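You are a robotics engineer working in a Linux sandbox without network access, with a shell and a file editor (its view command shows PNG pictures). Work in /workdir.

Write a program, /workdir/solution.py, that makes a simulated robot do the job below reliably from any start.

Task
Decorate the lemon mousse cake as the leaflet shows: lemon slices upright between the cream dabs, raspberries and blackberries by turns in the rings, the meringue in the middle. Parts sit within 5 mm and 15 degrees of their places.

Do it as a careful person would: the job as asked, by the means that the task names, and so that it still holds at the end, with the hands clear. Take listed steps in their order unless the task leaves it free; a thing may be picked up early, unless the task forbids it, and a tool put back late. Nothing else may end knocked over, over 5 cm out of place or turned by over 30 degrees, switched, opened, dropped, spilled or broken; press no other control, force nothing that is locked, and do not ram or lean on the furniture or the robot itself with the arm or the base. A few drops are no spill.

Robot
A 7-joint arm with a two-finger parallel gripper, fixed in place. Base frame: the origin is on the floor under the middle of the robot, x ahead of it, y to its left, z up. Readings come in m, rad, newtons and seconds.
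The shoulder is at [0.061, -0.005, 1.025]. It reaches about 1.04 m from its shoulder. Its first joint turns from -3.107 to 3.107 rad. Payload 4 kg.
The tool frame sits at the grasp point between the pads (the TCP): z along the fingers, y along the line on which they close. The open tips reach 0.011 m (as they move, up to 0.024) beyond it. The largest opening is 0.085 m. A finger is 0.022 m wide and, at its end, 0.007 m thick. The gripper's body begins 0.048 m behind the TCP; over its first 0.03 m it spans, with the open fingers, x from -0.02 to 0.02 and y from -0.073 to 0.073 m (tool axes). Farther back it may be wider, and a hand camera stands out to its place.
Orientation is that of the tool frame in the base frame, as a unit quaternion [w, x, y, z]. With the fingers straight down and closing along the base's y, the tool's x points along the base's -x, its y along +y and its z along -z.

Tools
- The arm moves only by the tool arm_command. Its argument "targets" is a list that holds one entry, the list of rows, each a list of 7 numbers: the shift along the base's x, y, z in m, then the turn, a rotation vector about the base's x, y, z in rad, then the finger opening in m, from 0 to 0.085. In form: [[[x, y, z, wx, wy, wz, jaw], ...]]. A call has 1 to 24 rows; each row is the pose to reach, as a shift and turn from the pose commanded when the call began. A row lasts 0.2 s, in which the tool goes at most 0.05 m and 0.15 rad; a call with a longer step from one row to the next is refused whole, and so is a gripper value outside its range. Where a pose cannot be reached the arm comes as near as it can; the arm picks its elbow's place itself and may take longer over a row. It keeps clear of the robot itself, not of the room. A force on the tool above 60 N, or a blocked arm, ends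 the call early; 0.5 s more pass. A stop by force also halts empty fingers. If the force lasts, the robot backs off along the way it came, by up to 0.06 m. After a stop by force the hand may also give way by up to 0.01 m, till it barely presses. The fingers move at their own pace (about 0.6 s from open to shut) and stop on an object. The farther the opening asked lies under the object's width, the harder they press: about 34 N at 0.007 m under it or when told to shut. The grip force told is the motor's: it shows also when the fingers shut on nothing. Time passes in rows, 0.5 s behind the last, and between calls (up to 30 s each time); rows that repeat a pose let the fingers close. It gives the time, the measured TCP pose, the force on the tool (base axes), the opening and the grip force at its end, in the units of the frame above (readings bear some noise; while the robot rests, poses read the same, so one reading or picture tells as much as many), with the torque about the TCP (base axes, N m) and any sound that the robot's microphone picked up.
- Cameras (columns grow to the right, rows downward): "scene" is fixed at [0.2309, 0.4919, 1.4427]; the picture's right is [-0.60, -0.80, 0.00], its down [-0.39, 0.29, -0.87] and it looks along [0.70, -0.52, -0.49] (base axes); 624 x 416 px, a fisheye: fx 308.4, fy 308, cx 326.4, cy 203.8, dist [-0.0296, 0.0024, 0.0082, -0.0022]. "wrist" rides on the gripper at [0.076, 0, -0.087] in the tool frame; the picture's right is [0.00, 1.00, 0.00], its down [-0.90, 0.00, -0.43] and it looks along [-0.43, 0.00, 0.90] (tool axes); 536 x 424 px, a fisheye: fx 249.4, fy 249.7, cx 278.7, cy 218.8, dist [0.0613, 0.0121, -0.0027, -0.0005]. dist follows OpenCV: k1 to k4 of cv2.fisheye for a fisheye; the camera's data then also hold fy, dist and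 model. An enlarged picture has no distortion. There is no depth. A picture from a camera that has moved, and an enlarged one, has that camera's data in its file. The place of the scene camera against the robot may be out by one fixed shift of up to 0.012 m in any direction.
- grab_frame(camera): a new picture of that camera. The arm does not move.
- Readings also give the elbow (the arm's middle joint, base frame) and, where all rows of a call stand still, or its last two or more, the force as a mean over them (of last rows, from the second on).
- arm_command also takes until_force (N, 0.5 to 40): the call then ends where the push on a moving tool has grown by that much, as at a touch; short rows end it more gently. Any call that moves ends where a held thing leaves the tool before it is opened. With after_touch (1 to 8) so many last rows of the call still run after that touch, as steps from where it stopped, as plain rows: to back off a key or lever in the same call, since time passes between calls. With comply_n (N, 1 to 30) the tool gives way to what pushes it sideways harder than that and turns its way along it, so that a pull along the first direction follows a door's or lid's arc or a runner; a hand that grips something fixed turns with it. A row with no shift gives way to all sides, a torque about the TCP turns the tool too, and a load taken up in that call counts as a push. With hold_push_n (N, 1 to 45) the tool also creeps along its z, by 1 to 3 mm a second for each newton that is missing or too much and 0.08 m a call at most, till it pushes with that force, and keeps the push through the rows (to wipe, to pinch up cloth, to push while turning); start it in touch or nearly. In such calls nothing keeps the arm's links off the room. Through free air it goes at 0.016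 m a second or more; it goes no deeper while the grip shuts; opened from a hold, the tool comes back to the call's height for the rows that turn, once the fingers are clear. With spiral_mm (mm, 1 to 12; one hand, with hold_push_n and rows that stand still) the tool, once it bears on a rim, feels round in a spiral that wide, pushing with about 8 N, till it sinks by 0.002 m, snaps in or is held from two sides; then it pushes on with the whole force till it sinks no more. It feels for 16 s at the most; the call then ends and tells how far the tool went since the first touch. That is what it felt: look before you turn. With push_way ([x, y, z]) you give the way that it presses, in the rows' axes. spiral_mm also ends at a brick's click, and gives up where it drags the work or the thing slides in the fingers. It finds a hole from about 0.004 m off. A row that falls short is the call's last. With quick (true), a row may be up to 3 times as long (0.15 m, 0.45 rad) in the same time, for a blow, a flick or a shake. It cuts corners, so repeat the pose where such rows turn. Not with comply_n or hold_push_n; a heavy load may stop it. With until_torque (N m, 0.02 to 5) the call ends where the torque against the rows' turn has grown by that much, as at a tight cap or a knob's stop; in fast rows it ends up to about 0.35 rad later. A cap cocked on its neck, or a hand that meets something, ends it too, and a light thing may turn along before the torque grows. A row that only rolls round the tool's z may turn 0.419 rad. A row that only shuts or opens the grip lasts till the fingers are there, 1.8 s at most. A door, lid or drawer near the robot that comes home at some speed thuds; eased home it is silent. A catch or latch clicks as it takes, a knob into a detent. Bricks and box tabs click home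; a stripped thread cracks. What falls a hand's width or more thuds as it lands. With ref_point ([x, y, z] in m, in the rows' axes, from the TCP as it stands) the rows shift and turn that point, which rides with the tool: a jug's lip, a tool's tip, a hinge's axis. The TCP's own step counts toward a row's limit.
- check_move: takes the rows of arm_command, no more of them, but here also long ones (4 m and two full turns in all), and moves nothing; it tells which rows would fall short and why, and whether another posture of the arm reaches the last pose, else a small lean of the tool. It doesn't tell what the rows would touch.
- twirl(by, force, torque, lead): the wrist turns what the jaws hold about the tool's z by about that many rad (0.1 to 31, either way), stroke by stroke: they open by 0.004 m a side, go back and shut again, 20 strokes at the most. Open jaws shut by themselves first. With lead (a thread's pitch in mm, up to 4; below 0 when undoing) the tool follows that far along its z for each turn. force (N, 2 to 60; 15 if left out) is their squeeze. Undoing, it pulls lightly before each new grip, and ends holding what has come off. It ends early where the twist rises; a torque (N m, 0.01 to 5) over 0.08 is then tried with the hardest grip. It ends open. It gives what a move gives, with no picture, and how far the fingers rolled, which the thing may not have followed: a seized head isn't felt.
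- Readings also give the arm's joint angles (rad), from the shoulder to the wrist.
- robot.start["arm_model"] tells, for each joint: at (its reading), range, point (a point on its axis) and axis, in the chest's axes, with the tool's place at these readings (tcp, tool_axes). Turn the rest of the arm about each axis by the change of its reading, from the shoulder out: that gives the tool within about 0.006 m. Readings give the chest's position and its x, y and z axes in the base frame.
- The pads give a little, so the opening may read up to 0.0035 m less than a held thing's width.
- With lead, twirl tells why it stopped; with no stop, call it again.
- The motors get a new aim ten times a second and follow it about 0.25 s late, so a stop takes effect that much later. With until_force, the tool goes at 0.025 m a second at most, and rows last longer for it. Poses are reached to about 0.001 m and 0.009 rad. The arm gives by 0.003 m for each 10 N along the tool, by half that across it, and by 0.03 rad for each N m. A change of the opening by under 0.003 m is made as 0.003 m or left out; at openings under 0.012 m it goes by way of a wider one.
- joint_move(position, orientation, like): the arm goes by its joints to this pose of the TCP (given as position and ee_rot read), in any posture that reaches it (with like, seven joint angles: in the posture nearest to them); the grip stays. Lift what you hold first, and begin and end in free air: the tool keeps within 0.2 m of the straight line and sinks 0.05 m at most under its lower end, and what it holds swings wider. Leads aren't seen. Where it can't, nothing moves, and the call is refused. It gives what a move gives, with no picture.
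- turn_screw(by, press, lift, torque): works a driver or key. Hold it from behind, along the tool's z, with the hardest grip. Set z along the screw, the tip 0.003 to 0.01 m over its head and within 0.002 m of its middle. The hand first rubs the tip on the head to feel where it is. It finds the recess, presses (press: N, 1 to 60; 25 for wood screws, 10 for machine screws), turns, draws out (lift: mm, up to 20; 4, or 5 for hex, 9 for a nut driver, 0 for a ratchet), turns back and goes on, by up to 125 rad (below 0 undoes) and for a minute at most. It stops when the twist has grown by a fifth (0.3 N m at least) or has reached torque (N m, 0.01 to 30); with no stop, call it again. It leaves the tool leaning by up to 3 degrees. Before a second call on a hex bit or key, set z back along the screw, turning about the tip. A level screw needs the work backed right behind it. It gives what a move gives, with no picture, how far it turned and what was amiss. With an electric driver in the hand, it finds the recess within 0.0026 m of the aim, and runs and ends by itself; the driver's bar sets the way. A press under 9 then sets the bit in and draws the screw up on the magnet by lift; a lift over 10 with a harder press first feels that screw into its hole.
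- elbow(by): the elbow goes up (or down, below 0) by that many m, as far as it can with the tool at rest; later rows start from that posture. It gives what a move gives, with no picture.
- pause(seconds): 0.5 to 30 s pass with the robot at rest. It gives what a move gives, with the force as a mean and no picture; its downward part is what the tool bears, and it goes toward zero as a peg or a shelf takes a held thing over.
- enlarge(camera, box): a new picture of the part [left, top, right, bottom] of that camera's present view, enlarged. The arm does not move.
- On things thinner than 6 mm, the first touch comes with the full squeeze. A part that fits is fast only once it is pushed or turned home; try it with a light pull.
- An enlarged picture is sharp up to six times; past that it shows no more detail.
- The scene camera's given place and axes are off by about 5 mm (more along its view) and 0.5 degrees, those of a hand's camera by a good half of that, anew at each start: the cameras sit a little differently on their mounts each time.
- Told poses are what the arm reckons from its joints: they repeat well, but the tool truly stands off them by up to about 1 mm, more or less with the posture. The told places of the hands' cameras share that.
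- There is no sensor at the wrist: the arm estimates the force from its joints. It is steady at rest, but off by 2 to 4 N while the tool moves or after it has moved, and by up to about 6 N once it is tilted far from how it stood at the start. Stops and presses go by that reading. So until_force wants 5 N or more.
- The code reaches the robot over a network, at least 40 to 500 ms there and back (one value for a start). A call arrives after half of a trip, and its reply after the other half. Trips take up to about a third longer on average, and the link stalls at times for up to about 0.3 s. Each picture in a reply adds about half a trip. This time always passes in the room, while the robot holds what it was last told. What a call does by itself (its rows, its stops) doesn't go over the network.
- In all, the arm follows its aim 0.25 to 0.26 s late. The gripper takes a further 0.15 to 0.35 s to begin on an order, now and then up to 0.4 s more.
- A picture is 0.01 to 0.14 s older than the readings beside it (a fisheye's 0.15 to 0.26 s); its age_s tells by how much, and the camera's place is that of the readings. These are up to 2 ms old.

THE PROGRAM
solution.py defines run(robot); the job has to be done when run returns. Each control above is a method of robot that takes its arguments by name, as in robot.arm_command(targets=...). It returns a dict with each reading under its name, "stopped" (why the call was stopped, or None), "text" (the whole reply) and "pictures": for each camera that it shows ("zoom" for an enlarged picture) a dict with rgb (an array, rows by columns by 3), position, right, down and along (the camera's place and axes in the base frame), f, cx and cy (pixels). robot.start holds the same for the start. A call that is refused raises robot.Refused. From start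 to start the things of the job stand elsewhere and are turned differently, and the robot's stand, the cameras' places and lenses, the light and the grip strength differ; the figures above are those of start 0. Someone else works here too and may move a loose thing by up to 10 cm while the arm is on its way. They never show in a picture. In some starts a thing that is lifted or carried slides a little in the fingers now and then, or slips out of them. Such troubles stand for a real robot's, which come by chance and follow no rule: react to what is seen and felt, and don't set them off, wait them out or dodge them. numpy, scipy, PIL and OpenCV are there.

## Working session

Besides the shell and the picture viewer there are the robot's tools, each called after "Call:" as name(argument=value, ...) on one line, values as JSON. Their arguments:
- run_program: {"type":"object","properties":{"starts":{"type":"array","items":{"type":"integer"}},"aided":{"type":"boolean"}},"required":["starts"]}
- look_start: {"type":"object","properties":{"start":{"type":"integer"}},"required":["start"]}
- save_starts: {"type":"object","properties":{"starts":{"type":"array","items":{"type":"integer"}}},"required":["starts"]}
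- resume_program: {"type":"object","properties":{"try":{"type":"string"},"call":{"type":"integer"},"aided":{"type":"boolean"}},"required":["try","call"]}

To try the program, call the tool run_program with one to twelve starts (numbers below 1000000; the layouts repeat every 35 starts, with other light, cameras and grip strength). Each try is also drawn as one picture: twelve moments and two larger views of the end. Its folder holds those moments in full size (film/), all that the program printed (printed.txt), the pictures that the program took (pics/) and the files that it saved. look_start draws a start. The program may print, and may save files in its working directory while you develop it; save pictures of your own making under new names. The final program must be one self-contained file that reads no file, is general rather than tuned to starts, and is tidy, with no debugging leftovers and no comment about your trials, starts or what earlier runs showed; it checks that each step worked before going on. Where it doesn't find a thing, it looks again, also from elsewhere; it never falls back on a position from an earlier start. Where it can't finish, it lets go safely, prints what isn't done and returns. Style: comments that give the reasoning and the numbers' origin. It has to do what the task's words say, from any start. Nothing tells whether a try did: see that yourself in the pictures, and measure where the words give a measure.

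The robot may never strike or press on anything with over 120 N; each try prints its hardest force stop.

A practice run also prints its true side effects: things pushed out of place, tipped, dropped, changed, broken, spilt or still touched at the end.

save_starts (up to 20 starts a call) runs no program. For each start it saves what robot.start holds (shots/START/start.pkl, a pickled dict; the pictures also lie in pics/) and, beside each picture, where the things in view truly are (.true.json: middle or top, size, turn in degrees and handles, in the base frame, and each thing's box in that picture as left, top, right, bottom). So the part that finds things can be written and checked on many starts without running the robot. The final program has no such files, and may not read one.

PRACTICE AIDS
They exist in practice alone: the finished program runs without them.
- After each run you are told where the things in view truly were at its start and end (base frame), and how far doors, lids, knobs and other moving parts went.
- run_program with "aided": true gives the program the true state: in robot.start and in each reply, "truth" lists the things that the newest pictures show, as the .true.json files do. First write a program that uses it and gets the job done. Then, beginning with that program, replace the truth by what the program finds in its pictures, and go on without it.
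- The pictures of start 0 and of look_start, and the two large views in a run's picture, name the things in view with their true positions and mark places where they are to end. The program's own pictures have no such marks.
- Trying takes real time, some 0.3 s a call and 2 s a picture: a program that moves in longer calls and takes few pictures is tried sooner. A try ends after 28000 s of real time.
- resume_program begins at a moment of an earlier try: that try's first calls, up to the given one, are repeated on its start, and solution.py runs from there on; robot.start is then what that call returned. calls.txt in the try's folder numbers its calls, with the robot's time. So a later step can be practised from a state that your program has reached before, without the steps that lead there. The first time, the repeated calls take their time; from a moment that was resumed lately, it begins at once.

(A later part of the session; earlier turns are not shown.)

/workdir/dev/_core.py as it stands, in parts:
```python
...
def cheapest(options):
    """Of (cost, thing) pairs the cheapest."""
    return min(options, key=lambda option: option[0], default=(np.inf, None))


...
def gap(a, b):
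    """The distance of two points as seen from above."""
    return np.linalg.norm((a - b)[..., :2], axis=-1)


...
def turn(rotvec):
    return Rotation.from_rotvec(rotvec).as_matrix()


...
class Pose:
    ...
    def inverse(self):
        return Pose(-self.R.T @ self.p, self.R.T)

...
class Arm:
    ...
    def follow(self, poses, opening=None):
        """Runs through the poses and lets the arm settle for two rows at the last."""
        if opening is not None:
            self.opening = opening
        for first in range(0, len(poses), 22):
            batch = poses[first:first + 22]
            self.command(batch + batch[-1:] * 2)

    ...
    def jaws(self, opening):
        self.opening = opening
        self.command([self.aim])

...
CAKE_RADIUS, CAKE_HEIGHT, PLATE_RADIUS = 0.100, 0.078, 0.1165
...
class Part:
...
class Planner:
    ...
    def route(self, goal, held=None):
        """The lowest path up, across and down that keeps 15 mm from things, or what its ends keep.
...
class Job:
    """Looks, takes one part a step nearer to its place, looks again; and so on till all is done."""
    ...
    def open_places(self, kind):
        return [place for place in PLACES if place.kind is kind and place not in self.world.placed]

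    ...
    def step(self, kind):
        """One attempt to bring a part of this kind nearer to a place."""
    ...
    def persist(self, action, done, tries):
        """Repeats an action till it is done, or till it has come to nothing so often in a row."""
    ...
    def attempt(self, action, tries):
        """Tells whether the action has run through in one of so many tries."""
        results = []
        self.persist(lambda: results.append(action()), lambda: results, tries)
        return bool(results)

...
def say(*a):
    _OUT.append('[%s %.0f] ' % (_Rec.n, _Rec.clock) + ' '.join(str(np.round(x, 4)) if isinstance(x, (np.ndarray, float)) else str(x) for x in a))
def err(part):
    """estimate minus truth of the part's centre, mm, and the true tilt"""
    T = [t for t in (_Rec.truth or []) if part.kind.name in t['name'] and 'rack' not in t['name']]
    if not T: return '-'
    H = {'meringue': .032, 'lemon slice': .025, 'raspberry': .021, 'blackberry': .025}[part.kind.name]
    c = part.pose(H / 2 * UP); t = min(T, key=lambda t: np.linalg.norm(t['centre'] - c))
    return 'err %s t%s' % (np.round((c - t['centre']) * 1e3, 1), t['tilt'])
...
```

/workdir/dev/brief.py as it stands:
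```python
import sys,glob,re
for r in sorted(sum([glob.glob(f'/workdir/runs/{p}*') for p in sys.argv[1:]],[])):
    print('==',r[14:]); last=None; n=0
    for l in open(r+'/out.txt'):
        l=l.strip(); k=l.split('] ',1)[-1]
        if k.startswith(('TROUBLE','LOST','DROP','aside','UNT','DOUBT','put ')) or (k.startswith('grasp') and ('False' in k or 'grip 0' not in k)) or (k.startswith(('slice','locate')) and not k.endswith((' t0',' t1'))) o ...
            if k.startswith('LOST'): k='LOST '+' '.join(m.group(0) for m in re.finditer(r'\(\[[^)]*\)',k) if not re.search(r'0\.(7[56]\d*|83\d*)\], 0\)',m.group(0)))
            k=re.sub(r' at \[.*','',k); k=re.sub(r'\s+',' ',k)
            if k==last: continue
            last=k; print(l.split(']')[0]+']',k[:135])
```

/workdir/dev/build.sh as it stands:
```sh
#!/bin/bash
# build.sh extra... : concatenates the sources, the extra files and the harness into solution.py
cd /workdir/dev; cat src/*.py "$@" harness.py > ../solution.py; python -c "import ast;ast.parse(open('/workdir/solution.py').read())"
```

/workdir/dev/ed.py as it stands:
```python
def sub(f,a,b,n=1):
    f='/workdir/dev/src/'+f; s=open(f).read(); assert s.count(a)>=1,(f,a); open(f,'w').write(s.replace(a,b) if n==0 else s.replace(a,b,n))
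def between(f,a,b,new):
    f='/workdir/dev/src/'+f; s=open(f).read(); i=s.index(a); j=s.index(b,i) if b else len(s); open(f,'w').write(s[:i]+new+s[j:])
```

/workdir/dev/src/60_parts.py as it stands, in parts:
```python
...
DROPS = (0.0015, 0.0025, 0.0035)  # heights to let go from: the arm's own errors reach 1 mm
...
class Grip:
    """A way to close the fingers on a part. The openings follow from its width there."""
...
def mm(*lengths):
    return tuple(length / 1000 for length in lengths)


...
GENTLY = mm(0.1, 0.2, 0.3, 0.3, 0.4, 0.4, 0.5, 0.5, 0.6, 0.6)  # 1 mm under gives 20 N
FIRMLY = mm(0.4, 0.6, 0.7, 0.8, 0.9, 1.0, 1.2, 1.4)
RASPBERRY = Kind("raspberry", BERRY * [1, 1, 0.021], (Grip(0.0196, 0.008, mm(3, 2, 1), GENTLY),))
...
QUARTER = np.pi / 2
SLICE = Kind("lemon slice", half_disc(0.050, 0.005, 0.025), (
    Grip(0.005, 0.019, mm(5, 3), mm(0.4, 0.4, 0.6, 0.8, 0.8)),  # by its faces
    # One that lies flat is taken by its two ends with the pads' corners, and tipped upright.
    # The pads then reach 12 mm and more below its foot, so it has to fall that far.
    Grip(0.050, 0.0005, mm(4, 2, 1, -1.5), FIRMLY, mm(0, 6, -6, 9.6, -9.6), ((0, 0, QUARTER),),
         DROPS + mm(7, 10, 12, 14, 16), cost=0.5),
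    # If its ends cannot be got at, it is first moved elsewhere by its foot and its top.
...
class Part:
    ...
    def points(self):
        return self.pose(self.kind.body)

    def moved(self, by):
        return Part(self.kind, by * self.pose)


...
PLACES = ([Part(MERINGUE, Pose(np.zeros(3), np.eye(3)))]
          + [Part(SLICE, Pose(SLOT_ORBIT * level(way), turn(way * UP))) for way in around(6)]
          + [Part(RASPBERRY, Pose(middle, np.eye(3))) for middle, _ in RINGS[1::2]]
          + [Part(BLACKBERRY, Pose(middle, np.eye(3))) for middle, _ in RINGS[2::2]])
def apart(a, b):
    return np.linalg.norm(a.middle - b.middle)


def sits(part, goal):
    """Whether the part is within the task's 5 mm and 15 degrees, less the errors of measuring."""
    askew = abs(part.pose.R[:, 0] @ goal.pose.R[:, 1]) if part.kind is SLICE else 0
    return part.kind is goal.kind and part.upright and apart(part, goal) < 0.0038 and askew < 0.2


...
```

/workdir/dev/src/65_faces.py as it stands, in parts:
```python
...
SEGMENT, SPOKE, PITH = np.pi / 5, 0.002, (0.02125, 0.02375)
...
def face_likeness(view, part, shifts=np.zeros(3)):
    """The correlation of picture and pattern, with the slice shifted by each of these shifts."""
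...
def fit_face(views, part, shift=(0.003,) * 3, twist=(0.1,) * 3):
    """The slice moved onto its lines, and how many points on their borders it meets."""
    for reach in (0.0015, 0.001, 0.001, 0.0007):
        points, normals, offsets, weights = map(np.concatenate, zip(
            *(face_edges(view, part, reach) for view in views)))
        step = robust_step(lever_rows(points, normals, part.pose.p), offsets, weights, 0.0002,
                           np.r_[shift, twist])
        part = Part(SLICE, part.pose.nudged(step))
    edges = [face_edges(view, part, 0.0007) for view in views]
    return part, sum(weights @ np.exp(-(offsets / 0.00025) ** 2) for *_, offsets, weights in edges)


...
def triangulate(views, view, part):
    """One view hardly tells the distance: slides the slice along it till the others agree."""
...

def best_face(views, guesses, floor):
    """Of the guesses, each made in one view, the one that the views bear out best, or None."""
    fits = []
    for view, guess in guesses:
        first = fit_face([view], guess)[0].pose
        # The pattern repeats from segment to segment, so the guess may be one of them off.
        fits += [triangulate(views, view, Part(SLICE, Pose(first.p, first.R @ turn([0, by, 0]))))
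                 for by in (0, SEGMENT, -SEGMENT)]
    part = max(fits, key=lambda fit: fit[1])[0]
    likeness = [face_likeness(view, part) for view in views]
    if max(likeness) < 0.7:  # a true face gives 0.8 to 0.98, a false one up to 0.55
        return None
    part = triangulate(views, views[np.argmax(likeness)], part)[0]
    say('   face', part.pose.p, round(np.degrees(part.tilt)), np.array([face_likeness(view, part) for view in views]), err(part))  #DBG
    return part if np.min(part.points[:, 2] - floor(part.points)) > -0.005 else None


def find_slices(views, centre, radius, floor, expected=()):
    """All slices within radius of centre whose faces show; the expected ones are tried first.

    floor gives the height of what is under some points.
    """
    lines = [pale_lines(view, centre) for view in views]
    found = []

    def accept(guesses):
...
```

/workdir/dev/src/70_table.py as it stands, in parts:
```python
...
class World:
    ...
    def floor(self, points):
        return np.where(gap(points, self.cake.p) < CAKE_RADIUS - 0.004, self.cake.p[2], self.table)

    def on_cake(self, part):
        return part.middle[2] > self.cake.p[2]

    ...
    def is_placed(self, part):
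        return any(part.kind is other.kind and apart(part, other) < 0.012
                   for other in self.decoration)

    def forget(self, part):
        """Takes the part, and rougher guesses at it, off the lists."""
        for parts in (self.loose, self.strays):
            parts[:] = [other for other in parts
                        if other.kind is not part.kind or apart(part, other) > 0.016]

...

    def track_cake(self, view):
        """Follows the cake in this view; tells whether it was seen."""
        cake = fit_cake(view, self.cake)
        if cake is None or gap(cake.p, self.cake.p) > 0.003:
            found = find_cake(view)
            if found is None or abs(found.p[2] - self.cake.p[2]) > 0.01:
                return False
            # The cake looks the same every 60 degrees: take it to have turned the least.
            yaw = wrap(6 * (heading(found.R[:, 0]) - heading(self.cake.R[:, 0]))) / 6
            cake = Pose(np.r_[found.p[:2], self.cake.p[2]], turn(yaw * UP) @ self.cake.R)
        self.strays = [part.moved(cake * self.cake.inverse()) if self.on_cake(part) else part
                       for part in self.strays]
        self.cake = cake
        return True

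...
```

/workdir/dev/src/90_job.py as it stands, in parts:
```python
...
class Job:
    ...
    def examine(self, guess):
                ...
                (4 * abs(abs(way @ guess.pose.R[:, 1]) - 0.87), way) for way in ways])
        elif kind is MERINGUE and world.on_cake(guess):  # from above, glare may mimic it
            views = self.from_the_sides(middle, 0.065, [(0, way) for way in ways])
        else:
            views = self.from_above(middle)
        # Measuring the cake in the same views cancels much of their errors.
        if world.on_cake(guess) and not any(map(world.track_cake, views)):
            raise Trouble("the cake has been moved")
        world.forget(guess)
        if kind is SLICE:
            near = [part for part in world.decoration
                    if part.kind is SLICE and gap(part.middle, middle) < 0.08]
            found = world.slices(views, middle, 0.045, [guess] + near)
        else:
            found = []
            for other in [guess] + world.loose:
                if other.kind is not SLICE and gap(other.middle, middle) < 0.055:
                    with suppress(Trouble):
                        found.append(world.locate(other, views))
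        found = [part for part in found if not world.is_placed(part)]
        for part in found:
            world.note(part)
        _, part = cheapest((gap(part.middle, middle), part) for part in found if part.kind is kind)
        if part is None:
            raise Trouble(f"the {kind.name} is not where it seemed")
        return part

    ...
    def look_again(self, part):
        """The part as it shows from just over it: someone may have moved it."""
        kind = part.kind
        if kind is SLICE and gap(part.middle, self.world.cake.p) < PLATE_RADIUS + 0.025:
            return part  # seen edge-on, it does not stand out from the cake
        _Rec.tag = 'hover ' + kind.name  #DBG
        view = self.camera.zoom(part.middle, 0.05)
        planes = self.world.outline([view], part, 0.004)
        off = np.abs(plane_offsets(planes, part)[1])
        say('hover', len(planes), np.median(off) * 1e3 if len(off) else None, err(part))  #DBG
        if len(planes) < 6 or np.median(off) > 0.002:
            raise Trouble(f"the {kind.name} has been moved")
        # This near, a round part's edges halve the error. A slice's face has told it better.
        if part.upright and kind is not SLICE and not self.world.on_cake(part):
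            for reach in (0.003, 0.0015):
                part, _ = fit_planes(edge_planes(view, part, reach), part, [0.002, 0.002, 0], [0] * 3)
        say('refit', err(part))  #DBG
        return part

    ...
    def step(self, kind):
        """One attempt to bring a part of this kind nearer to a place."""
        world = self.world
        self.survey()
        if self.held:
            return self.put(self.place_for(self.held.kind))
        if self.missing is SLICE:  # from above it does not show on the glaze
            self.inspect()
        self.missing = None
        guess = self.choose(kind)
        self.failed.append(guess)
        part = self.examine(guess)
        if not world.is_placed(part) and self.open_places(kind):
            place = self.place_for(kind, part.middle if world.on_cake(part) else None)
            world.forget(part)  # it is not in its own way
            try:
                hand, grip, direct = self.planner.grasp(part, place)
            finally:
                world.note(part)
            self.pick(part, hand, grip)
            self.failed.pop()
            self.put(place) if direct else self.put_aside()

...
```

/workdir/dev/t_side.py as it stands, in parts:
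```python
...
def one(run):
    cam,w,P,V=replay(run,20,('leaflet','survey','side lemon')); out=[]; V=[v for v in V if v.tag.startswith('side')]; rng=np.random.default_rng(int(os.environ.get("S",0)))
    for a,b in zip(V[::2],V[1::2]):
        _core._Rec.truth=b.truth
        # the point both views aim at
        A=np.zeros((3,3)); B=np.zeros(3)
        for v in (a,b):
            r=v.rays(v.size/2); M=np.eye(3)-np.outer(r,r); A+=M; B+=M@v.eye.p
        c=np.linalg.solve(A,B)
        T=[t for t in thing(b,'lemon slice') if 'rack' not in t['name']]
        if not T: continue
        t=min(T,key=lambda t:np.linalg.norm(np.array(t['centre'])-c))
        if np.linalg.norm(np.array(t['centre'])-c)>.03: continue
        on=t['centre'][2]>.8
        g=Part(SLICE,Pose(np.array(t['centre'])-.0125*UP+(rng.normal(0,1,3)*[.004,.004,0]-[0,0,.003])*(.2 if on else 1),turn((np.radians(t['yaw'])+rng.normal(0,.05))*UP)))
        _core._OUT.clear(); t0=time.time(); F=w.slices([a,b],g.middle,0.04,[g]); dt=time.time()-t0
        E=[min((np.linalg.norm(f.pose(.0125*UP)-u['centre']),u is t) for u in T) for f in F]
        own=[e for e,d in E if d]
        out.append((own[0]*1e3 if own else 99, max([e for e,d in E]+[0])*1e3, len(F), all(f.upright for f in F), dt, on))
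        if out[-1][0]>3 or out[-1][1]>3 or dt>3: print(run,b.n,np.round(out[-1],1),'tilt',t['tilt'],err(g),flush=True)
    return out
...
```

View /workdir/dev/a.png

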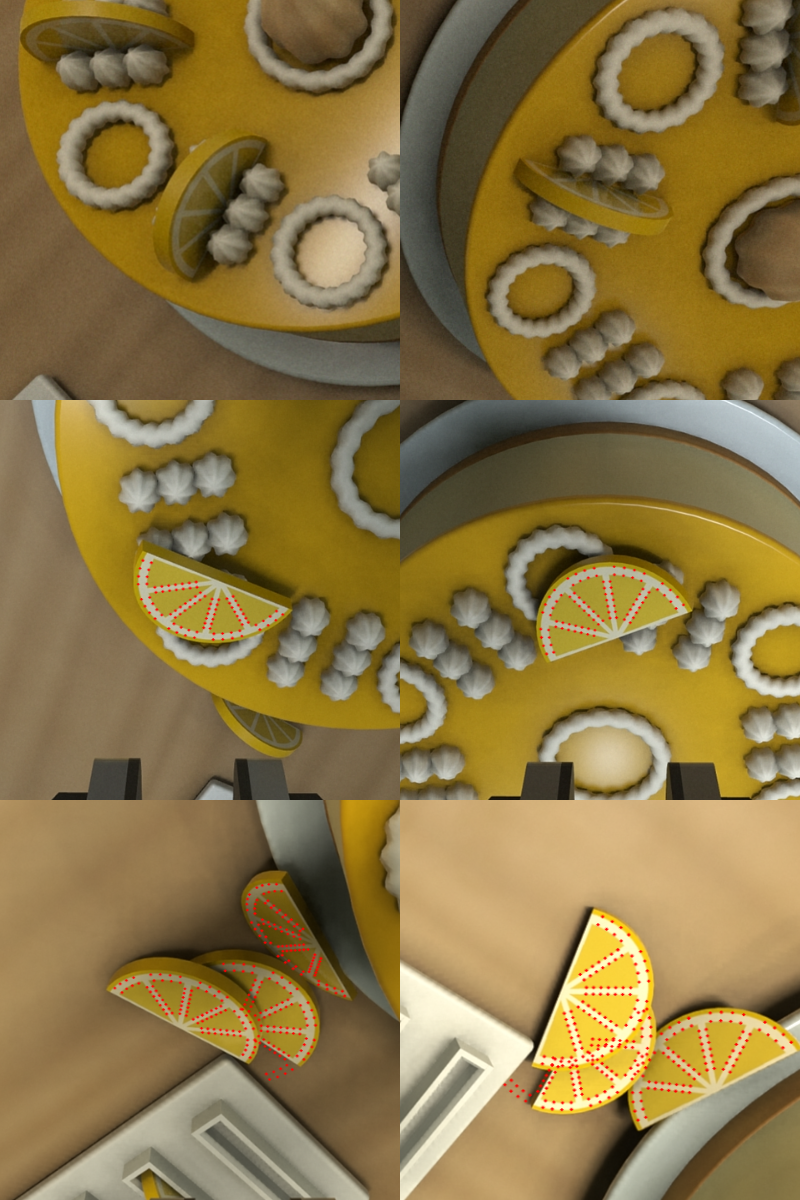

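```bash
cd /workdir/dev && cat > /tmp/e.py <<'EOF'
from ed import *
sub('65_faces.py','''    part = max(fits, key=lambda fit: fit[1])[0]
    likeness = [face_likeness(view, part) for view in views]
''','''    _, part = cheapest((-met, part) for part, met in fits
                       if np.min(part.points[:, 2] - floor(part.points)) > -0.005)
    likeness = [face_likeness(view, part) if part else 0 for view in views]
''')
sub('65_faces.py','''    return part if np.min(part.points[:, 2] - floor(part.points)) > -0.005 else None
''','''    return part
''')
between('70_table.py','    def forget(self, part):','    def track_cake(','''    def forget(self, part, within=0.004):
        """Takes the part off the lists, with all others that lie within that distance of it."""
        for parts in (self.loose, self.strays):
            parts[:] = [other for other in parts
                        if other.kind is not part.kind or apart(part, other) > within]

    def note(self, parts):
        """Enters parts that have been measured, in place of the rough guesses at them."""
        for part in parts:
            self.forget(part, 0.016)
        for part in parts:
            if not self.is_placed(part):
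                filled = [place for place in PLACES if sits(part, place.moved(self.cake))]
                self.placed += filled
                if not filled:
                    (self.strays if self.on_cake(part) else self.loose).append(part)

''')
sub('90_job.py','''        for part in found:
            world.note(part)
        _, part''','''        world.note(found)
        _, part''')
sub('90_job.py','''        for part in found:
            if part.kind is SLICE:
                world.note(part)
''','''        world.note([part for part in found if part.kind is SLICE])
''')
sub('90_job.py','''            finally:
                world.note(part)''','''            finally:
                (world.strays if world.on_cake(part) else world.loose).append(part)''')
sub('90_job.py','''        world.forget(guess)
''','''        world.forget(guess, 0.016)
''')
sub('60_parts.py','''Grip(0.050, 0.0005, mm(4, 2, 1, -1.5), FIRMLY, mm(0, 6, -6, 9.6, -9.6), ((0, 0, QUARTER),),
         DROPS''','''Grip(0.050, 0.0005, mm(4, 2, 1, -1.5), FIRMLY, mm(0, 6, -6, 9.6, -9.6), ((0, 0, QUARTER),),
         DROPS''')
sub('60_parts.py','FIRMLY = mm(0.4, 0.6, 0.7, 0.8, 0.9, 1.0, 1.2, 1.4)','FIRMLY = mm(0.4, 0.6, 0.7, 0.8, 1.0, 1.2, 1.6, 2.1, 2.7, 3.3)')
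EOF
PYTHONPATH=. python /tmp/e.py && timeout 280 python t_side.py 019 020 021; python brief.py 021_start1 021_start5 | grep -v "^== 021_start1[02]" | awk '/== 021_start5/{p=1} p' | cut -c1-130; python brief.py 021_start12 | cut -c1-130
```

```text
020_start5 318 [8.9 8.9 2.  0.  0.9 1. ] tilt 98 err [-1.   1.2 -0.6] t98
021_start10 189 [0.5 6.8 3.  0.  0.9 0. ] tilt 68 err [-1.8  0.9 -3. ] t68
021_start10 289 [0.8 7.1 3.  0.  0.8 0. ] tilt 68 err [-0.   2.6 -3. ] t68
021_start10 295 [1.5 7.  3.  0.  0.9 0. ] tilt 134 err [ 1.7  2.8 -3. ] t134
021_start12 323 [6.8 6.8 3.  0.  0.7 0. ] tilt 0 err [-5.   6.1 -3. ] t0
139 own [2.1 2.1 2.1 2.3 2.3 6.8] 1.2 any [2.3 2.3 6.8 6.8 7.  7.1] n 1.9 upright 0.86 t 0.44
57 own [1.9 2.  2.  2.  2.1 8.9] 1.3 any [1.9 2.  2.  2.  2.1 8.9] n 1.0 upright 0.91 t 0.26
== 021_start5
[25 53] put 4 heading -7.8744
[27 57] DROP 5 13
[37 69] TROUBLE the lemon slice is no longer in the fingers
[46 80] LOST 
[59 106] TROUBLE the lemon slice has been moved
[73 133] put 4 heading -7.9161
[75 138] DROP 10 15
[85 150] TROUBLE the lemon slice is no longer in the fingers
[94 160] LOST ([0.458, 0.356, 0.742], 90)
[114 203] put 4 heading -7.9941
[116 208] DROP 12 15
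[126 220] TROUBLE the lemon slice is no longer in the fingers
[135 231] LOST ([0.458, 0.356, 0.742], 90) ([0.521, 0.319, 0.825], 90)
[142 244] slice [0.5255 0.308 0.8264] tilt 90 False err [0.5 0.8 1.4] t90
[146 253] slice [0.5253 0.308 0.8253] tilt 88 False err [0.3 0.9 0.6] t90
[146 253] grasp False grip 2 cost 8.2896 anew 0.118 held [ 0. 12.5 23.0965] lean 1.5608
[159 277] aside [0.5124 0.4176 0.7445] tilt 90.0
[179 311] slice [0.5126 0.4175 0.7428] tilt 89 False err [-0.6 0.4 0.9] t90
[179 311] grasp False grip 1 cost 3.4339 anew 0.0093 held [-9.2654 0. 20.5358] lean 47.4352
[191 344] aside [0.5124 0.4176 0.7545] tilt 0.0
[222 409] put 4 heading -8.1318
[248 452] slice [0.4592 0.3686 0.7428] tilt 90 False err [-0.7 0.2 0.9] t90
[250 456] TROUBLE the lemon slice is not where it was
[258 473] TROUBLE the lemon slice has been moved
[272 502] put 5 heading 46.1432
[306 561] put 3 heading -63.2879
[340 624] put 6 heading -75.2878
[366 669] slice [0.4592 0.3685 0.7431] tilt 90 False err [-0.6 0.1 1. ] t90
[368 673] TROUBLE the lemon slice is not where it was
[375 687] TROUBLE the lemon slice is not where it seemed
[393 727] slice [0.4594 0.3685 0.7427] tilt 89 False err [-0.5 0.2 0.8] t90
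[393 727] grasp False grip 1 cost 6.1879 anew 0.1327 held [ 0.5 0. 19.1642] lean 0.6572
[417 773] aside [0.5332 0.4176 0.7445] tilt 90.0
[440 814] slice [0.5319 0.4188 0.7425] tilt 90 False err [-0. -0.1 0.6] t90
[440 814] grasp False grip 1 cost 3.2099 anew 0.0469 held [-9.35 0. 20.5972] lean 59.7723
[455 851] aside [0.5123 0.4176 0.7525] tilt 0.0
[489 912] put 2 heading 56.2876
[523 972] put 1 heading -10.2132
== 021_start12
[25 52] put 4 heading -17.3672
[27 56] DROP 3 12
[37 69] TROUBLE the lemon slice is no longer in the fingers
[46 80] LOST ([0.41, 0.465, 0.748], 115)
[57 102] slice [0.4014 0.4726 0.7529] tilt 116 False err [ 0.4 0.8 -0.4] t115
[57 102] grasp False grip 1 cost 6.4341 anew 0.0178 held [10.0891 0. 19.0602] lean 13.5248
[87 157] aside [0.3474 0.4038 0.7449] tilt 90.0
[107 194] slice [0.3479 0.4039 0.742 ] tilt 90 False err [-0.4 0.6 0.1] t90
[107 194] grasp False grip 2 cost 5.0747 anew 0.0178 held [ 0. -12.5 23.0965] lean 0.4075
[116 217] aside [0.2634 0.4669 0.7449] tilt 90.0
[136 253] slice [0.2632 0.467 0.7421] tilt 91 False err [-0.3 0.9 -0.1] t90
[136 253] grasp False grip 1 cost 4.162 anew 0.0178 held [ 9.1955 0. 22.9581] lean 36.5708
[171 316] aside [0.1794 0.5298 0.7569] tilt 0.0
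[199 370] put 4 heading -17.4646
[233 428] put 5 heading 37.097
[235 434] DROP 11 14
[245 446] TROUBLE the lemon slice is no longer in the fingers
[254 457] LOST ([0.549, 0.497, 0.742], 90)
[267 483] TROUBLE the lemon slice has been moved
[281 512] put 5 heading 36.7818
[283 515] DROP 1 12
[293 529] TROUBLE the lemon slice is no longer in the fingers
[302 540] LOST ([0.549, 0.497, 0.742], 90)
[316 570] TROUBLE the lemon slice has been moved
[331 606] put 5 heading 36.8564
[359 656] TROUBLE the lemon slice has been moved
[365 669] slice [0.5433 0.5084 0.7426] tilt 90 False err [0.5 0.5 0.5] t90
[365 669] grasp False grip 2 cost 5.1945 anew 0.0665 held [ 0. -12.5 23.0965] lean 0.4684
[379 696] aside [0.5784 0.1727 0.7449] tilt 90.0
[399 733] slice [0.5779 0.173 0.7424] tilt 90 False err [0.1 0.2 0.3] t90
[399 733] grasp False grip 1 cost 3.6287 anew 0.0665 held [-9.3061 0. 23.0687] lean 54.4644
[439 805] aside [0.5782 0.1521 0.7529] tilt 0.0
[473 870] put 3 heading -73.2386
```

```bash
cd /workdir/dev && cat > /tmp/e.py <<'EOF'
from ed import *
between('65_faces.py','def best_face(','def find_slices(','''def best_face(views, guesses, floor):
    """Of the guesses, each made in one view, the one that the views bear out best, or None."""
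    for _ in range(2):  # the first round may get no further than to catch the lines in one view
        fits = []
        for view, guess in guesses:
            first = fit_face([view], guess)[0].pose
            # The pattern repeats from segment to segment, so the guess may be one of them off.
            fits += [triangulate(views, view, Part(SLICE, Pose(first.p, first.R @ turn([0, by, 0]))))
                     for by in (0, SEGMENT, -SEGMENT)]
        _, part = cheapest((-met, part) for part, met in fits
                           if np.min(part.points[:, 2] - floor(part.points)) > -0.005)
        likeness = [face_likeness(view, part) if part else 0 for view in views]
        if max(likeness) < 0.7:  # a true face gives 0.8 to 0.98
            return None
        guesses = [(views[np.argmax(likeness)], part)]
    say('   face', part.pose.p, round(np.degrees(part.tilt)), np.array(likeness), err(part))  #DBG
    return part


''')
sub('90_job.py','''        if kind is SLICE and gap(part.middle, self.world.cake.p) < PLATE_RADIUS + 0.025:
            return part  # seen edge-on, it does not stand out from the cake''','''        if kind is SLICE and gap(part.middle, self.world.cake.p) < PLATE_RADIUS + 0.05:
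            return part  # its patch of yellow runs into the cake's''')
EOF
PYTHONPATH=. python /tmp/e.py && sed -i 's/err(g),flush=True/err(g),"\\n"+"\\n".join(_core._OUT) if "start10" not in run else "",flush=True/' t_side.py && timeout 280 python t_side.py 019 020 021; grep -B6 "has been moved" ../runs/021_start12/out.txt ../runs/021_start5/out.txt -h | grep "hover\|face\|TROUB" | cut -c1-120
```

```text
020_start5 318 [8.9 8.9 2.  0.  1.  1. ] tilt 98 err [-1.   1.2 -0.6] t98 
[0 0]    face [0.5298 0.305  0.8163] 13 [0.9579 0.    ] err [-8.  -4.   0.5] t98
[0 0]    face [0.5414 0.2993 0.8296] 98 [0.9894 0.9894] err [-0.3  0.8 -0.2] t98
[0 0] slice [0.5298 0.305  0.8163] tilt 13 False err [-8.  -4.   0.5] t98
[0 0] slice [0.5414 0.2993 0.8296] tilt 98 False err [-0.3  0.8 -0.2] t98
021_start10 189 [0.5 6.8 3.  0.  1.  0. ] tilt 68 err [-1.8  0.9 -3. ] t68 
021_start10 289 [0.8 7.1 3.  0.  0.9 0. ] tilt 68 err [-0.   2.6 -3. ] t68 
021_start10 295 [1.5 7.  3.  0.  1.  0. ] tilt 134 err [ 1.7  2.8 -3. ] t134 
139 own [2.1 2.1 2.1 2.1 2.3 2.3] 1.2 any [2.1 2.3 2.3 6.8 7.  7.1] n 1.9 upright 0.86 t 0.5
57 own [1.9 2.  2.  2.  2.1 8.9] 1.3 any [1.9 2.  2.  2.  2.1 8.9] n 1.0 upright 0.91 t 0.29
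[265 479]    face [0.2927 0.5612 0.7539] 2 [0.9596 0.2045] err [-1.7  4.1  6.4] t0
[265 479]    face [0.3186 0.5387 0.7478] 1 [0.9484 0.9223] err [-0.3  0.6  0.3] t0
[267 483] hover 32 2.6376 err [-1.7  4.1  6.4] t0
[267 483] TROUBLE the lemon slice has been moved at [0.2905 0.5606 0.8316] hover lemon slice
[314 566]    face [0.3431 0.5197 0.7474] 0 [0.9493 0.9257] err [ 0.1  0.6 -0.1] t0
[316 570] hover 32 2.6835 err [-1.6  3.7  6. ] t0
[316 570] TROUBLE the lemon slice has been moved at [0.3153 0.5415 0.8338] hover lemon slice
[357 652]    face [0.3663 0.5044 0.7532] 3 [0.1326 0.9514] err [-2.3  4.   5.7] t0
[359 656] hover 32 2.6694 err [-2.3  4.   5.7] t0
[359 656] TROUBLE the lemon slice has been moved at [0.3644 0.5036 0.8318] hover lemon slice
[57 101]    face [0.3359 0.3978 0.7539] 3 [0.8721 0.1172] err [-0.7  4.5  6.4] t0
[57 101]    face [0.3189 0.42   0.7481] 0 [0.9019 0.9519] err [-0.2  1.   0.6] t0
[59 106] hover 32 2.7148 err [-0.7  4.5  6.4] t0
[59 106] TROUBLE the lemon slice has been moved at [0.334  0.3976 0.8325] hover lemon slice
[256 469]    face [0.2864 0.4765 0.7548] 1 [0.8454 0.1824] err [0.1 4.4 7.3] t0
[256 469]    face [0.2697 0.4987 0.7484] 0 [0.8847 0.9462] err [-0.3  0.7  0.9] t0
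[258 473] hover 32 2.656 err [0.1 4.4 7.3] t0
[258 473] TROUBLE the lemon slice has been moved at [0.2853 0.4759 0.8332] hover lemon slice
```

```bash
cd /workdir/dev && cat > x_drop3.py <<'EOF'
# test of the recovery: the fingers open for a moment on the way, so that the part falls
_KINDS=(SLICE,); _DROPS=3; _ZONE=(0.09,0.15)
_rng=None; _left=[_DROPS]; _astray=[False]
_travel=Job.travel
def travel(self,goal,opening=None):
    global _rng
    arm=self.arm; w=self.world
    if _rng is None: _rng=np.random.default_rng(int(self.camera.lens.rgb.sum())%100000)
    if self.held and _left[0] and getattr(self,'_fresh',False):
        self._fresh=False; _left[0]-=1
        path=self.planner.route(goal,self.held); r=_rng.uniform(*_ZONE)
        fine=arm.path(goal,max(q.p[2] for q in path),step=0.004); k=next((i for i,q in enumerate(fine) if gap(q.p,w.cake.p)<r),len(fine)//2)
        arm.follow(arm.path(fine[k],fine[k].p[2],step=.03)); o=arm.opening
        arm.jaws(o+0.012); arm.jaws(o); _astray[0]=True; self._n=len(w.placed)
        say('DROP',round(r,3))
    _travel(self,goal,opening)
Job.travel=travel
def _home(job,p):
    if p.kind is SLICE: q=job.world.rack.inverse()(p.middle); return abs(q[0])<.095 and abs(q[1])<.02 and min(abs(q[0]-x) for x in (np.arange(6)-2.5)*.031)<.011
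    return any(gap(p.middle,q)<.015 for q in job._first)
_lik=Job.likeliest
def likeliest(self,kind):
    if not _astray[0]: return _lik(self,kind)
    w=self.world; keep=w.loose; w.loose=[p for p in keep if not _home(self,p)]
    try: return _lik(self,kind)
    finally: w.loose=keep
Job.likeliest=likeliest
_pick=Job.pick
def pick(self,part,hand,grip):
    _pick(self,part,hand,grip); self._fresh=not _astray[0]
    self._first=[q for q in self._first if gap(q,part.middle)>.015]
Job.pick=pick
def run(robot):
    job=Job(robot); job.attempt(job.get_bearings,3); job.attempt(job.survey,2); job._first=[p.middle for p in job.world.loose]
    for kind in _KINDS:
        _left[0]=_DROPS if kind is SLICE else min(_DROPS,len(job.open_places(kind)))
        def done():
            if _astray[0] and len(job.world.placed)>job._n: _astray[0]=False; say('RECOVERED')
            return not _left[0] and not _astray[0]
        job.persist(lambda: job.step(kind),done,7)
        if _astray[0]: say('NOT RECOVERED'); break
    job.attempt(job.survey,2)
EOF
sed -i "s/'UNT','DOUBT'/'UNT','RECOV','NOT REC','rake','DOUBT'/" brief.py; ./build.sh x_drop3.py
```

```text
(no output)
```

Call:
run_program(starts=[2,4,10,13,14,16], aided=true)

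```text
start 2: the program ran to its end; ended at 1004 s after 556 calls; force stops 0; side effects: none; picture: runs/022_start2/film.png
truly, at the start (base frame, m): lemon mousse cake middle [0.54, 0.275, 0.784], turned 32.0 degrees; lemon slice middle [0.403, 0.417, 0.76], turned -142.0 degrees; lemon slice middle [0.384, 0.442, 0.76], turned -142.0 degrees; lemon slice middle [0.365, 0.466, 0.76], turned -142.0 degrees; lemon slice middle [0.346, 0.491, 0.76], turned -142.0 degrees; lemon slice middle [0.327, 0.515, 0.76], turned -142.0 degrees; lemon slice middle [0.308, 0.54, 0.76], turned -142.0 degrees; raspberry middle [0.713, 0.11, 0.759], turned -176.0 degrees; blackberry middle [0.774, 0.143, 0.75], turned 138.0 degrees; raspberry middle [0.741, 0.171, 0.75], turned 135.0 degrees; blackberry middle [0.599, 0.095, 0.753], turned -43.0 degrees; raspberry middle [0.68, 0.145, 0.759], turned -150.0 degrees; blackberry middle [0.636, 0.062, 0.753], turned -166.0 degrees; toasted meringue middle [0.769, 0.069, 0.764], turned 135.0 degrees; china berry board middle [0.72, 0.083, 0.744], turned -45.0 degrees
truly, at the end (base frame, m): lemon mousse cake middle [0.54, 0.275, 0.784], turned 32.0 degrees; lemon slice middle [0.49, 0.369, 0.768], turned -145.0 degrees; lemon slice middle [0.597, 0.31, 0.83], turned -148.0 degrees; lemon slice middle [0.475, 0.466, 0.742], turned -150.0 degrees; lemon slice middle [0.6, 0.243, 0.83], turned 152.0 degrees; lemon slice middle [0.548, 0.44, 0.742], turned -180.0 degrees; lemon slice middle [0.308, 0.54, 0.76], turned -142.0 degrees; raspberry middle [0.713, 0.11, 0.759], turned -176.0 degrees; blackberry middle [0.774, 0.143, 0.75], turned 138.0 degrees; raspberry middle [0.741, 0.171, 0.75], turned 135.0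 degrees; blackberry middle [0.599, 0.095, 0.753], turned -43.0 degrees; raspberry middle [0.68, 0.145, 0.759], turned -150.0 degrees; blackberry middle [0.636, 0.062, 0.753], turned -166.0 degrees; toasted meringue middle [0.769, 0.069, 0.764], turned 135.0 degrees

start 4: the program ran to its end; ended at 252 s after 181 calls; force stops 0; side effects: none; picture: runs/022_start4/film.png
truly, at the start (base frame, m): lemon mousse cake middle [0.496, 0.388, 0.784], turned -51.0 degrees; lemon slice middle [0.345, 0.502, 0.76], turned -122.0 degrees; lemon slice middle [0.318, 0.519, 0.76], turned -122.0 degrees; lemon slice middle [0.292, 0.535, 0.76], turned -122.0 degrees; lemon slice middle [0.266, 0.552, 0.76], turned -122.0 degrees; lemon slice middle [0.24, 0.569, 0.76], turned -122.0 degrees; lemon slice middle [0.214, 0.585, 0.76], turned -122.0 degrees; raspberry middle [0.699, 0.066, 0.751], turned 9.0 degrees; blackberry middle [0.591, 0.247, 0.753], turned -160.0 degrees; raspberry middle [0.622, 0.195, 0.758], turned 140.0 degrees; blackberry middle [0.825, 0.154, 0.75], turned -107.0 degrees; raspberry middle [0.681, 0.127, 0.758], turned 10.0 degrees; blackberry middle [0.77, 0.137, 0.76], turned 127.0 degrees; toasted meringue middle [0.739, 0.187, 0.764], turned -62.0 degrees; fruit slice rack middle [0.279, 0.544, 0.748], turned -32.0 degrees
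truly, at the end (base frame, m): lemon mousse cake middle [0.496, 0.388, 0.784], turned -51.0 degrees; lemon slice middle [0.52, 0.451, 0.83], turned -111.0 degrees; lemon slice middle [0.366, 0.49, 0.748], turned -126.0 degrees; lemon slice middle [0.291, 0.534, 0.76], turned -123.0 degrees; lemon slice middle [0.266, 0.552, 0.76], turned -122.0 degrees; lemon slice middle [0.24, 0.569, 0.76], turned -122.0 degrees; lemon slice middle [0.214, 0.585, 0.76], turned -122.0 degrees; raspberry middle [0.699, 0.066, 0.751], turned 9.0 degrees; blackberry middle [0.591, 0.247, 0.753], turned -160.0 degrees; raspberry middle [0.622, 0.195, 0.758], turned 140.0 degrees; blackberry middle [0.825, 0.154, 0.75], turned -107.0 degrees; raspberry middle [0.681, 0.127, 0.758], turned 10.0 degrees; blackberry middle [0.77, 0.137, 0.76], turned 127.0 degrees; toasted meringue middle [0.739, 0.187, 0.764], turned -62.0 degrees

start 10: the program ran to its end; ended at 608 s after 422 calls; force stops 0; side effects: none; picture: runs/022_start10/film.png
truly, at the start (base frame, m): lemon mousse cake middle [0.413, 0.457, 0.784], turned -43.0 degrees; lemon slice middle [0.251, 0.552, 0.76], turned -135.0 degrees; lemon slice middle [0.229, 0.574, 0.76], turned -135.0 degrees; lemon slice middle [0.208, 0.596, 0.76], turned -135.0 degrees; lemon slice middle [0.186, 0.618, 0.76], turned -135.0 degrees; lemon slice middle [0.164, 0.64, 0.76], turned -135.0 degrees; lemon slice middle [0.142, 0.661, 0.76], turned -135.0 degrees; raspberry middle [0.659, 0.128, 0.75], turned 45.0 degrees; blackberry middle [0.612, 0.302, 0.753], turned 49.0 degrees; raspberry middle [0.643, 0.268, 0.751], turned -23.0 degrees; blackberry middle [0.502, 0.224, 0.76], turned -141.0 degrees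; raspberry middle [0.553, 0.283, 0.758], turned -179.0 degrees; blackberry middle [0.709, 0.201, 0.753], turned 85.0 degrees; toasted meringue middle [0.625, 0.205, 0.764], turned 140.0 degrees
truly, at the end (base frame, m): lemon mousse cake middle [0.413, 0.457, 0.784], turned -43.0 degrees; lemon slice middle [0.32, 0.544, 0.741], turned -121.0 degrees; lemon slice middle [0.429, 0.523, 0.83], turned -103.0 degrees; lemon slice middle [0.477, 0.477, 0.83], turned 17.0 degrees; lemon slice middle [0.185, 0.618, 0.76], turned -135.0 degrees; lemon slice middle [0.276, 0.625, 0.741], turned -52.0 degrees; lemon slice middle [0.141, 0.662, 0.76], turned -135.0 degrees; raspberry middle [0.659, 0.128, 0.75], turned 45.0 degrees; blackberry middle [0.612, 0.302, 0.753], turned 49.0 degrees; raspberry middle [0.643, 0.268, 0.751], turned -23.0 degrees; blackberry middle [0.502, 0.224, 0.76], turned -141.0 degrees; raspberry middle [0.553, 0.283, 0.758], turned -179.0 degrees; blackberry middle [0.709, 0.201, 0.753], turned 85.0 degrees; toasted meringue middle [0.625, 0.205, 0.764], turned 140.0 degrees

start 13: the program ran to its end; ended at 612 s after 380 calls; force stops 0; side effects: none; picture: runs/022_start13/film.png
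truly, at the start (base frame, m): lemon mousse cake middle [0.53, 0.381, 0.784], turned -40.0 degrees; lemon slice middle [0.42, 0.508, 0.76], turned -136.0 degrees; lemon slice middle [0.398, 0.53, 0.76], turned -136.0 degrees; lemon slice middle [0.377, 0.552, 0.76], turned -136.0 degrees; lemon slice middle [0.355, 0.575, 0.76], turned -136.0 degrees; lemon slice middle [0.334, 0.597, 0.76], turned -136.0 degrees; lemon slice middle [0.312, 0.619, 0.76], turned -136.0 degrees; raspberry middle [0.727, 0.105, 0.751], turned -51.0 degrees; raspberry middle [0.737, 0.277, 0.758], turned 25.0 degrees; blackberry middle [0.835, 0.141, 0.76], turned -13.0 degrees; raspberry middle [0.769, 0.148, 0.758], turned 108.0 degrees; blackberry middle [0.682, 0.159, 0.753], turned -122.0 degrees; toasted meringue middle [0.804, 0.175, 0.764], turned 135.0 degrees
truly, at the end (base frame, m): lemon mousse cake middle [0.53, 0.381, 0.784], turned -40.0 degrees; lemon slice middle [0.194, 0.625, 0.742], turned 90.0 degrees; lemon slice middle [0.594, 0.404, 0.83], turned -160.0 degrees; lemon slice middle [0.542, 0.446, 0.83], turned -100.0 degrees; lemon slice middle [0.581, 0.337, 0.83], turned -40.0 degrees; lemon slice middle [0.334, 0.597, 0.76], turned -136.0 degrees; lemon slice middle [0.312, 0.619, 0.76], turned -136.0 degrees; raspberry middle [0.727, 0.105, 0.751], turned -51.0 degrees; blackberry middle [0.795, 0.257, 0.753], turned 55.0 degrees; raspberry middle [0.737, 0.277, 0.758], turned 25.0 degrees; blackberry middle [0.835, 0.141, 0.76], turned -13.0 degrees; raspberry middle [0.769, 0.148, 0.758], turned 108.0 degrees; blackberry middle [0.682, 0.159, 0.753], turned -122.0 degrees; toasted meringue middle [0.804, 0.175, 0.764], turned 135.0 degrees

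start 14: the program ran to its end; ended at 578 s after 359 calls; force stops 0; side effects: none; picture: runs/022_start14/film.png
truly, at the start (base frame, m): lemon mousse cake middle [0.494, 0.382, 0.784], turned -62.0 degrees; lemon slice middle [0.387, 0.543, 0.76], turned -131.0 degrees; lemon slice middle [0.364, 0.563, 0.76], turned -131.0 degrees; lemon slice middle [0.34, 0.584, 0.76], turned -131.0 degrees; lemon slice middle [0.317, 0.604, 0.76], turned -131.0 degrees; lemon slice middle [0.294, 0.625, 0.76], turned -131.0 degrees; lemon slice middle [0.27, 0.645, 0.76], turned -131.0 degrees; raspberry middle [0.663, 0.239, 0.759], turned -159.0 degrees; blackberry middle [0.598, 0.177, 0.753], turned -161.0 degrees; raspberry middle [0.805, 0.133, 0.75], turned 47.0 degrees; blackberry middle [0.675, 0.337, 0.75], turned 122.0 degrees; toasted meringue middle [0.751, 0.177, 0.764], turned 137.0 degrees; fruit slice rack middle [0.329, 0.594, 0.748], turned -41.0 degrees
truly, at the end (base frame, m): lemon mousse cake middle [0.494, 0.382, 0.784], turned -62.0 degrees; lemon slice middle [0.463, 0.442, 0.831], turned -62.0 degrees; lemon slice middle [0.529, 0.438, 0.83], turned -122.0 degrees; lemon slice middle [0.442, 0.498, 0.742], turned -163.0 degrees; lemon slice middle [0.561, 0.379, 0.83], turned 178.0 degrees; lemon slice middle [0.402, 0.509, 0.752], turned 135.0 degrees; lemon slice middle [0.27, 0.645, 0.76], turned -131.0 degrees; raspberry middle [0.663, 0.239, 0.759], turned -159.0 degrees; blackberry middle [0.772, 0.093, 0.75], turned -133.0 degrees; raspberry middle [0.669, 0.099, 0.751], turned -141.0 degrees; blackberry middle [0.598, 0.177, 0.753], turned -161.0 degrees; raspberry middle [0.805, 0.133, 0.75], turned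 47.0 degrees; blackberry middle [0.675, 0.337, 0.75], turned 122.0 degrees; toasted meringue middle [0.751, 0.177, 0.764], turned 137.0 degrees

start 16: the program ran to its end; ended at 1227 s after 693 calls; force stops 0; side effects: none; picture: runs/022_start16/film.png
truly, at the start (base frame, m): lemon mousse cake middle [0.528, 0.454, 0.784], turned -50.0 degrees; lemon slice middle [0.393, 0.552, 0.76], turned -135.0 degrees; lemon slice middle [0.371, 0.574, 0.76], turned -135.0 degrees; lemon slice middle [0.349, 0.596, 0.76], turned -135.0 degrees; lemon slice middle [0.327, 0.618, 0.76], turned -135.0 degrees; lemon slice middle [0.305, 0.64, 0.76], turned -135.0 degrees; lemon slice middle [0.283, 0.661, 0.76], turned -135.0 degrees; raspberry middle [0.718, 0.123, 0.751], turned 15.0 degrees; blackberry middle [0.668, 0.169, 0.753], turned -43.0 degrees; raspberry middle [0.788, 0.252, 0.758], turned 175.0 degrees; blackberry middle [0.601, 0.254, 0.753], turned 6.0 degrees; raspberry middle [0.85, 0.201, 0.758], turned -135.0 degrees; blackberry middle [0.636, 0.2, 0.753], turned 162.0 degrees; toasted meringue middle [0.802, 0.214, 0.764], turned 128.0 degrees; china berry board middle [0.755, 0.234, 0.744], turned -52.0 degrees
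truly, at the end (base frame, m): lemon mousse cake middle [0.621, 0.446, 0.784], turned -51.0 degrees; lemon slice middle [0.438, 0.541, 0.753], turned -128.0 degrees; lemon slice middle [0.688, 0.456, 0.83], turned -171.0 degrees; lemon slice middle [0.444, 0.415, 0.752], turned -120.0 degrees; lemon slice middle [0.327, 0.617, 0.76], turned -135.0 degrees; lemon slice middle [0.201, 0.605, 0.742], turned -90.0 degrees; lemon slice middle [0.644, 0.508, 0.83], turned -110.0 degrees; raspberry middle [0.718, 0.123, 0.751], turned 15.0 degrees; blackberry middle [0.668, 0.169, 0.753], turned -43.0 degrees; raspberry middle [0.788, 0.252, 0.758], turned 175.0 degrees; blackberry middle [0.601, 0.254, 0.753], turned 6.0 degrees; raspberry middle [0.85, 0.201, 0.758], turned -135.0 degrees; blackberry middle [0.636, 0.2, 0.753], turned 162.0 degrees; toasted meringue middle [0.802, 0.214, 0.764], turned 128.0 degrees
truly, parts that move: cream bakery box right front ear turns from 90 (shut) to 0 (open) degrees: -0 at the start, -0 to -0 on the way, -0 at the end; cream bakery box right side turns from 90 (shut) to 0 (open) degrees: 0 at the start, 0 to 0 on the way, 0 at the end; cream bakery box right back ear turns from 90 (shut) to 0 (open) degrees: 0 at the start, 0 to 0 on the way, 0 at the end; cream bakery box right lid wing turns from 90 (shut) to 0 (open) degrees: 0 at the start, 0 to 0 on the way, 0 at the end
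```

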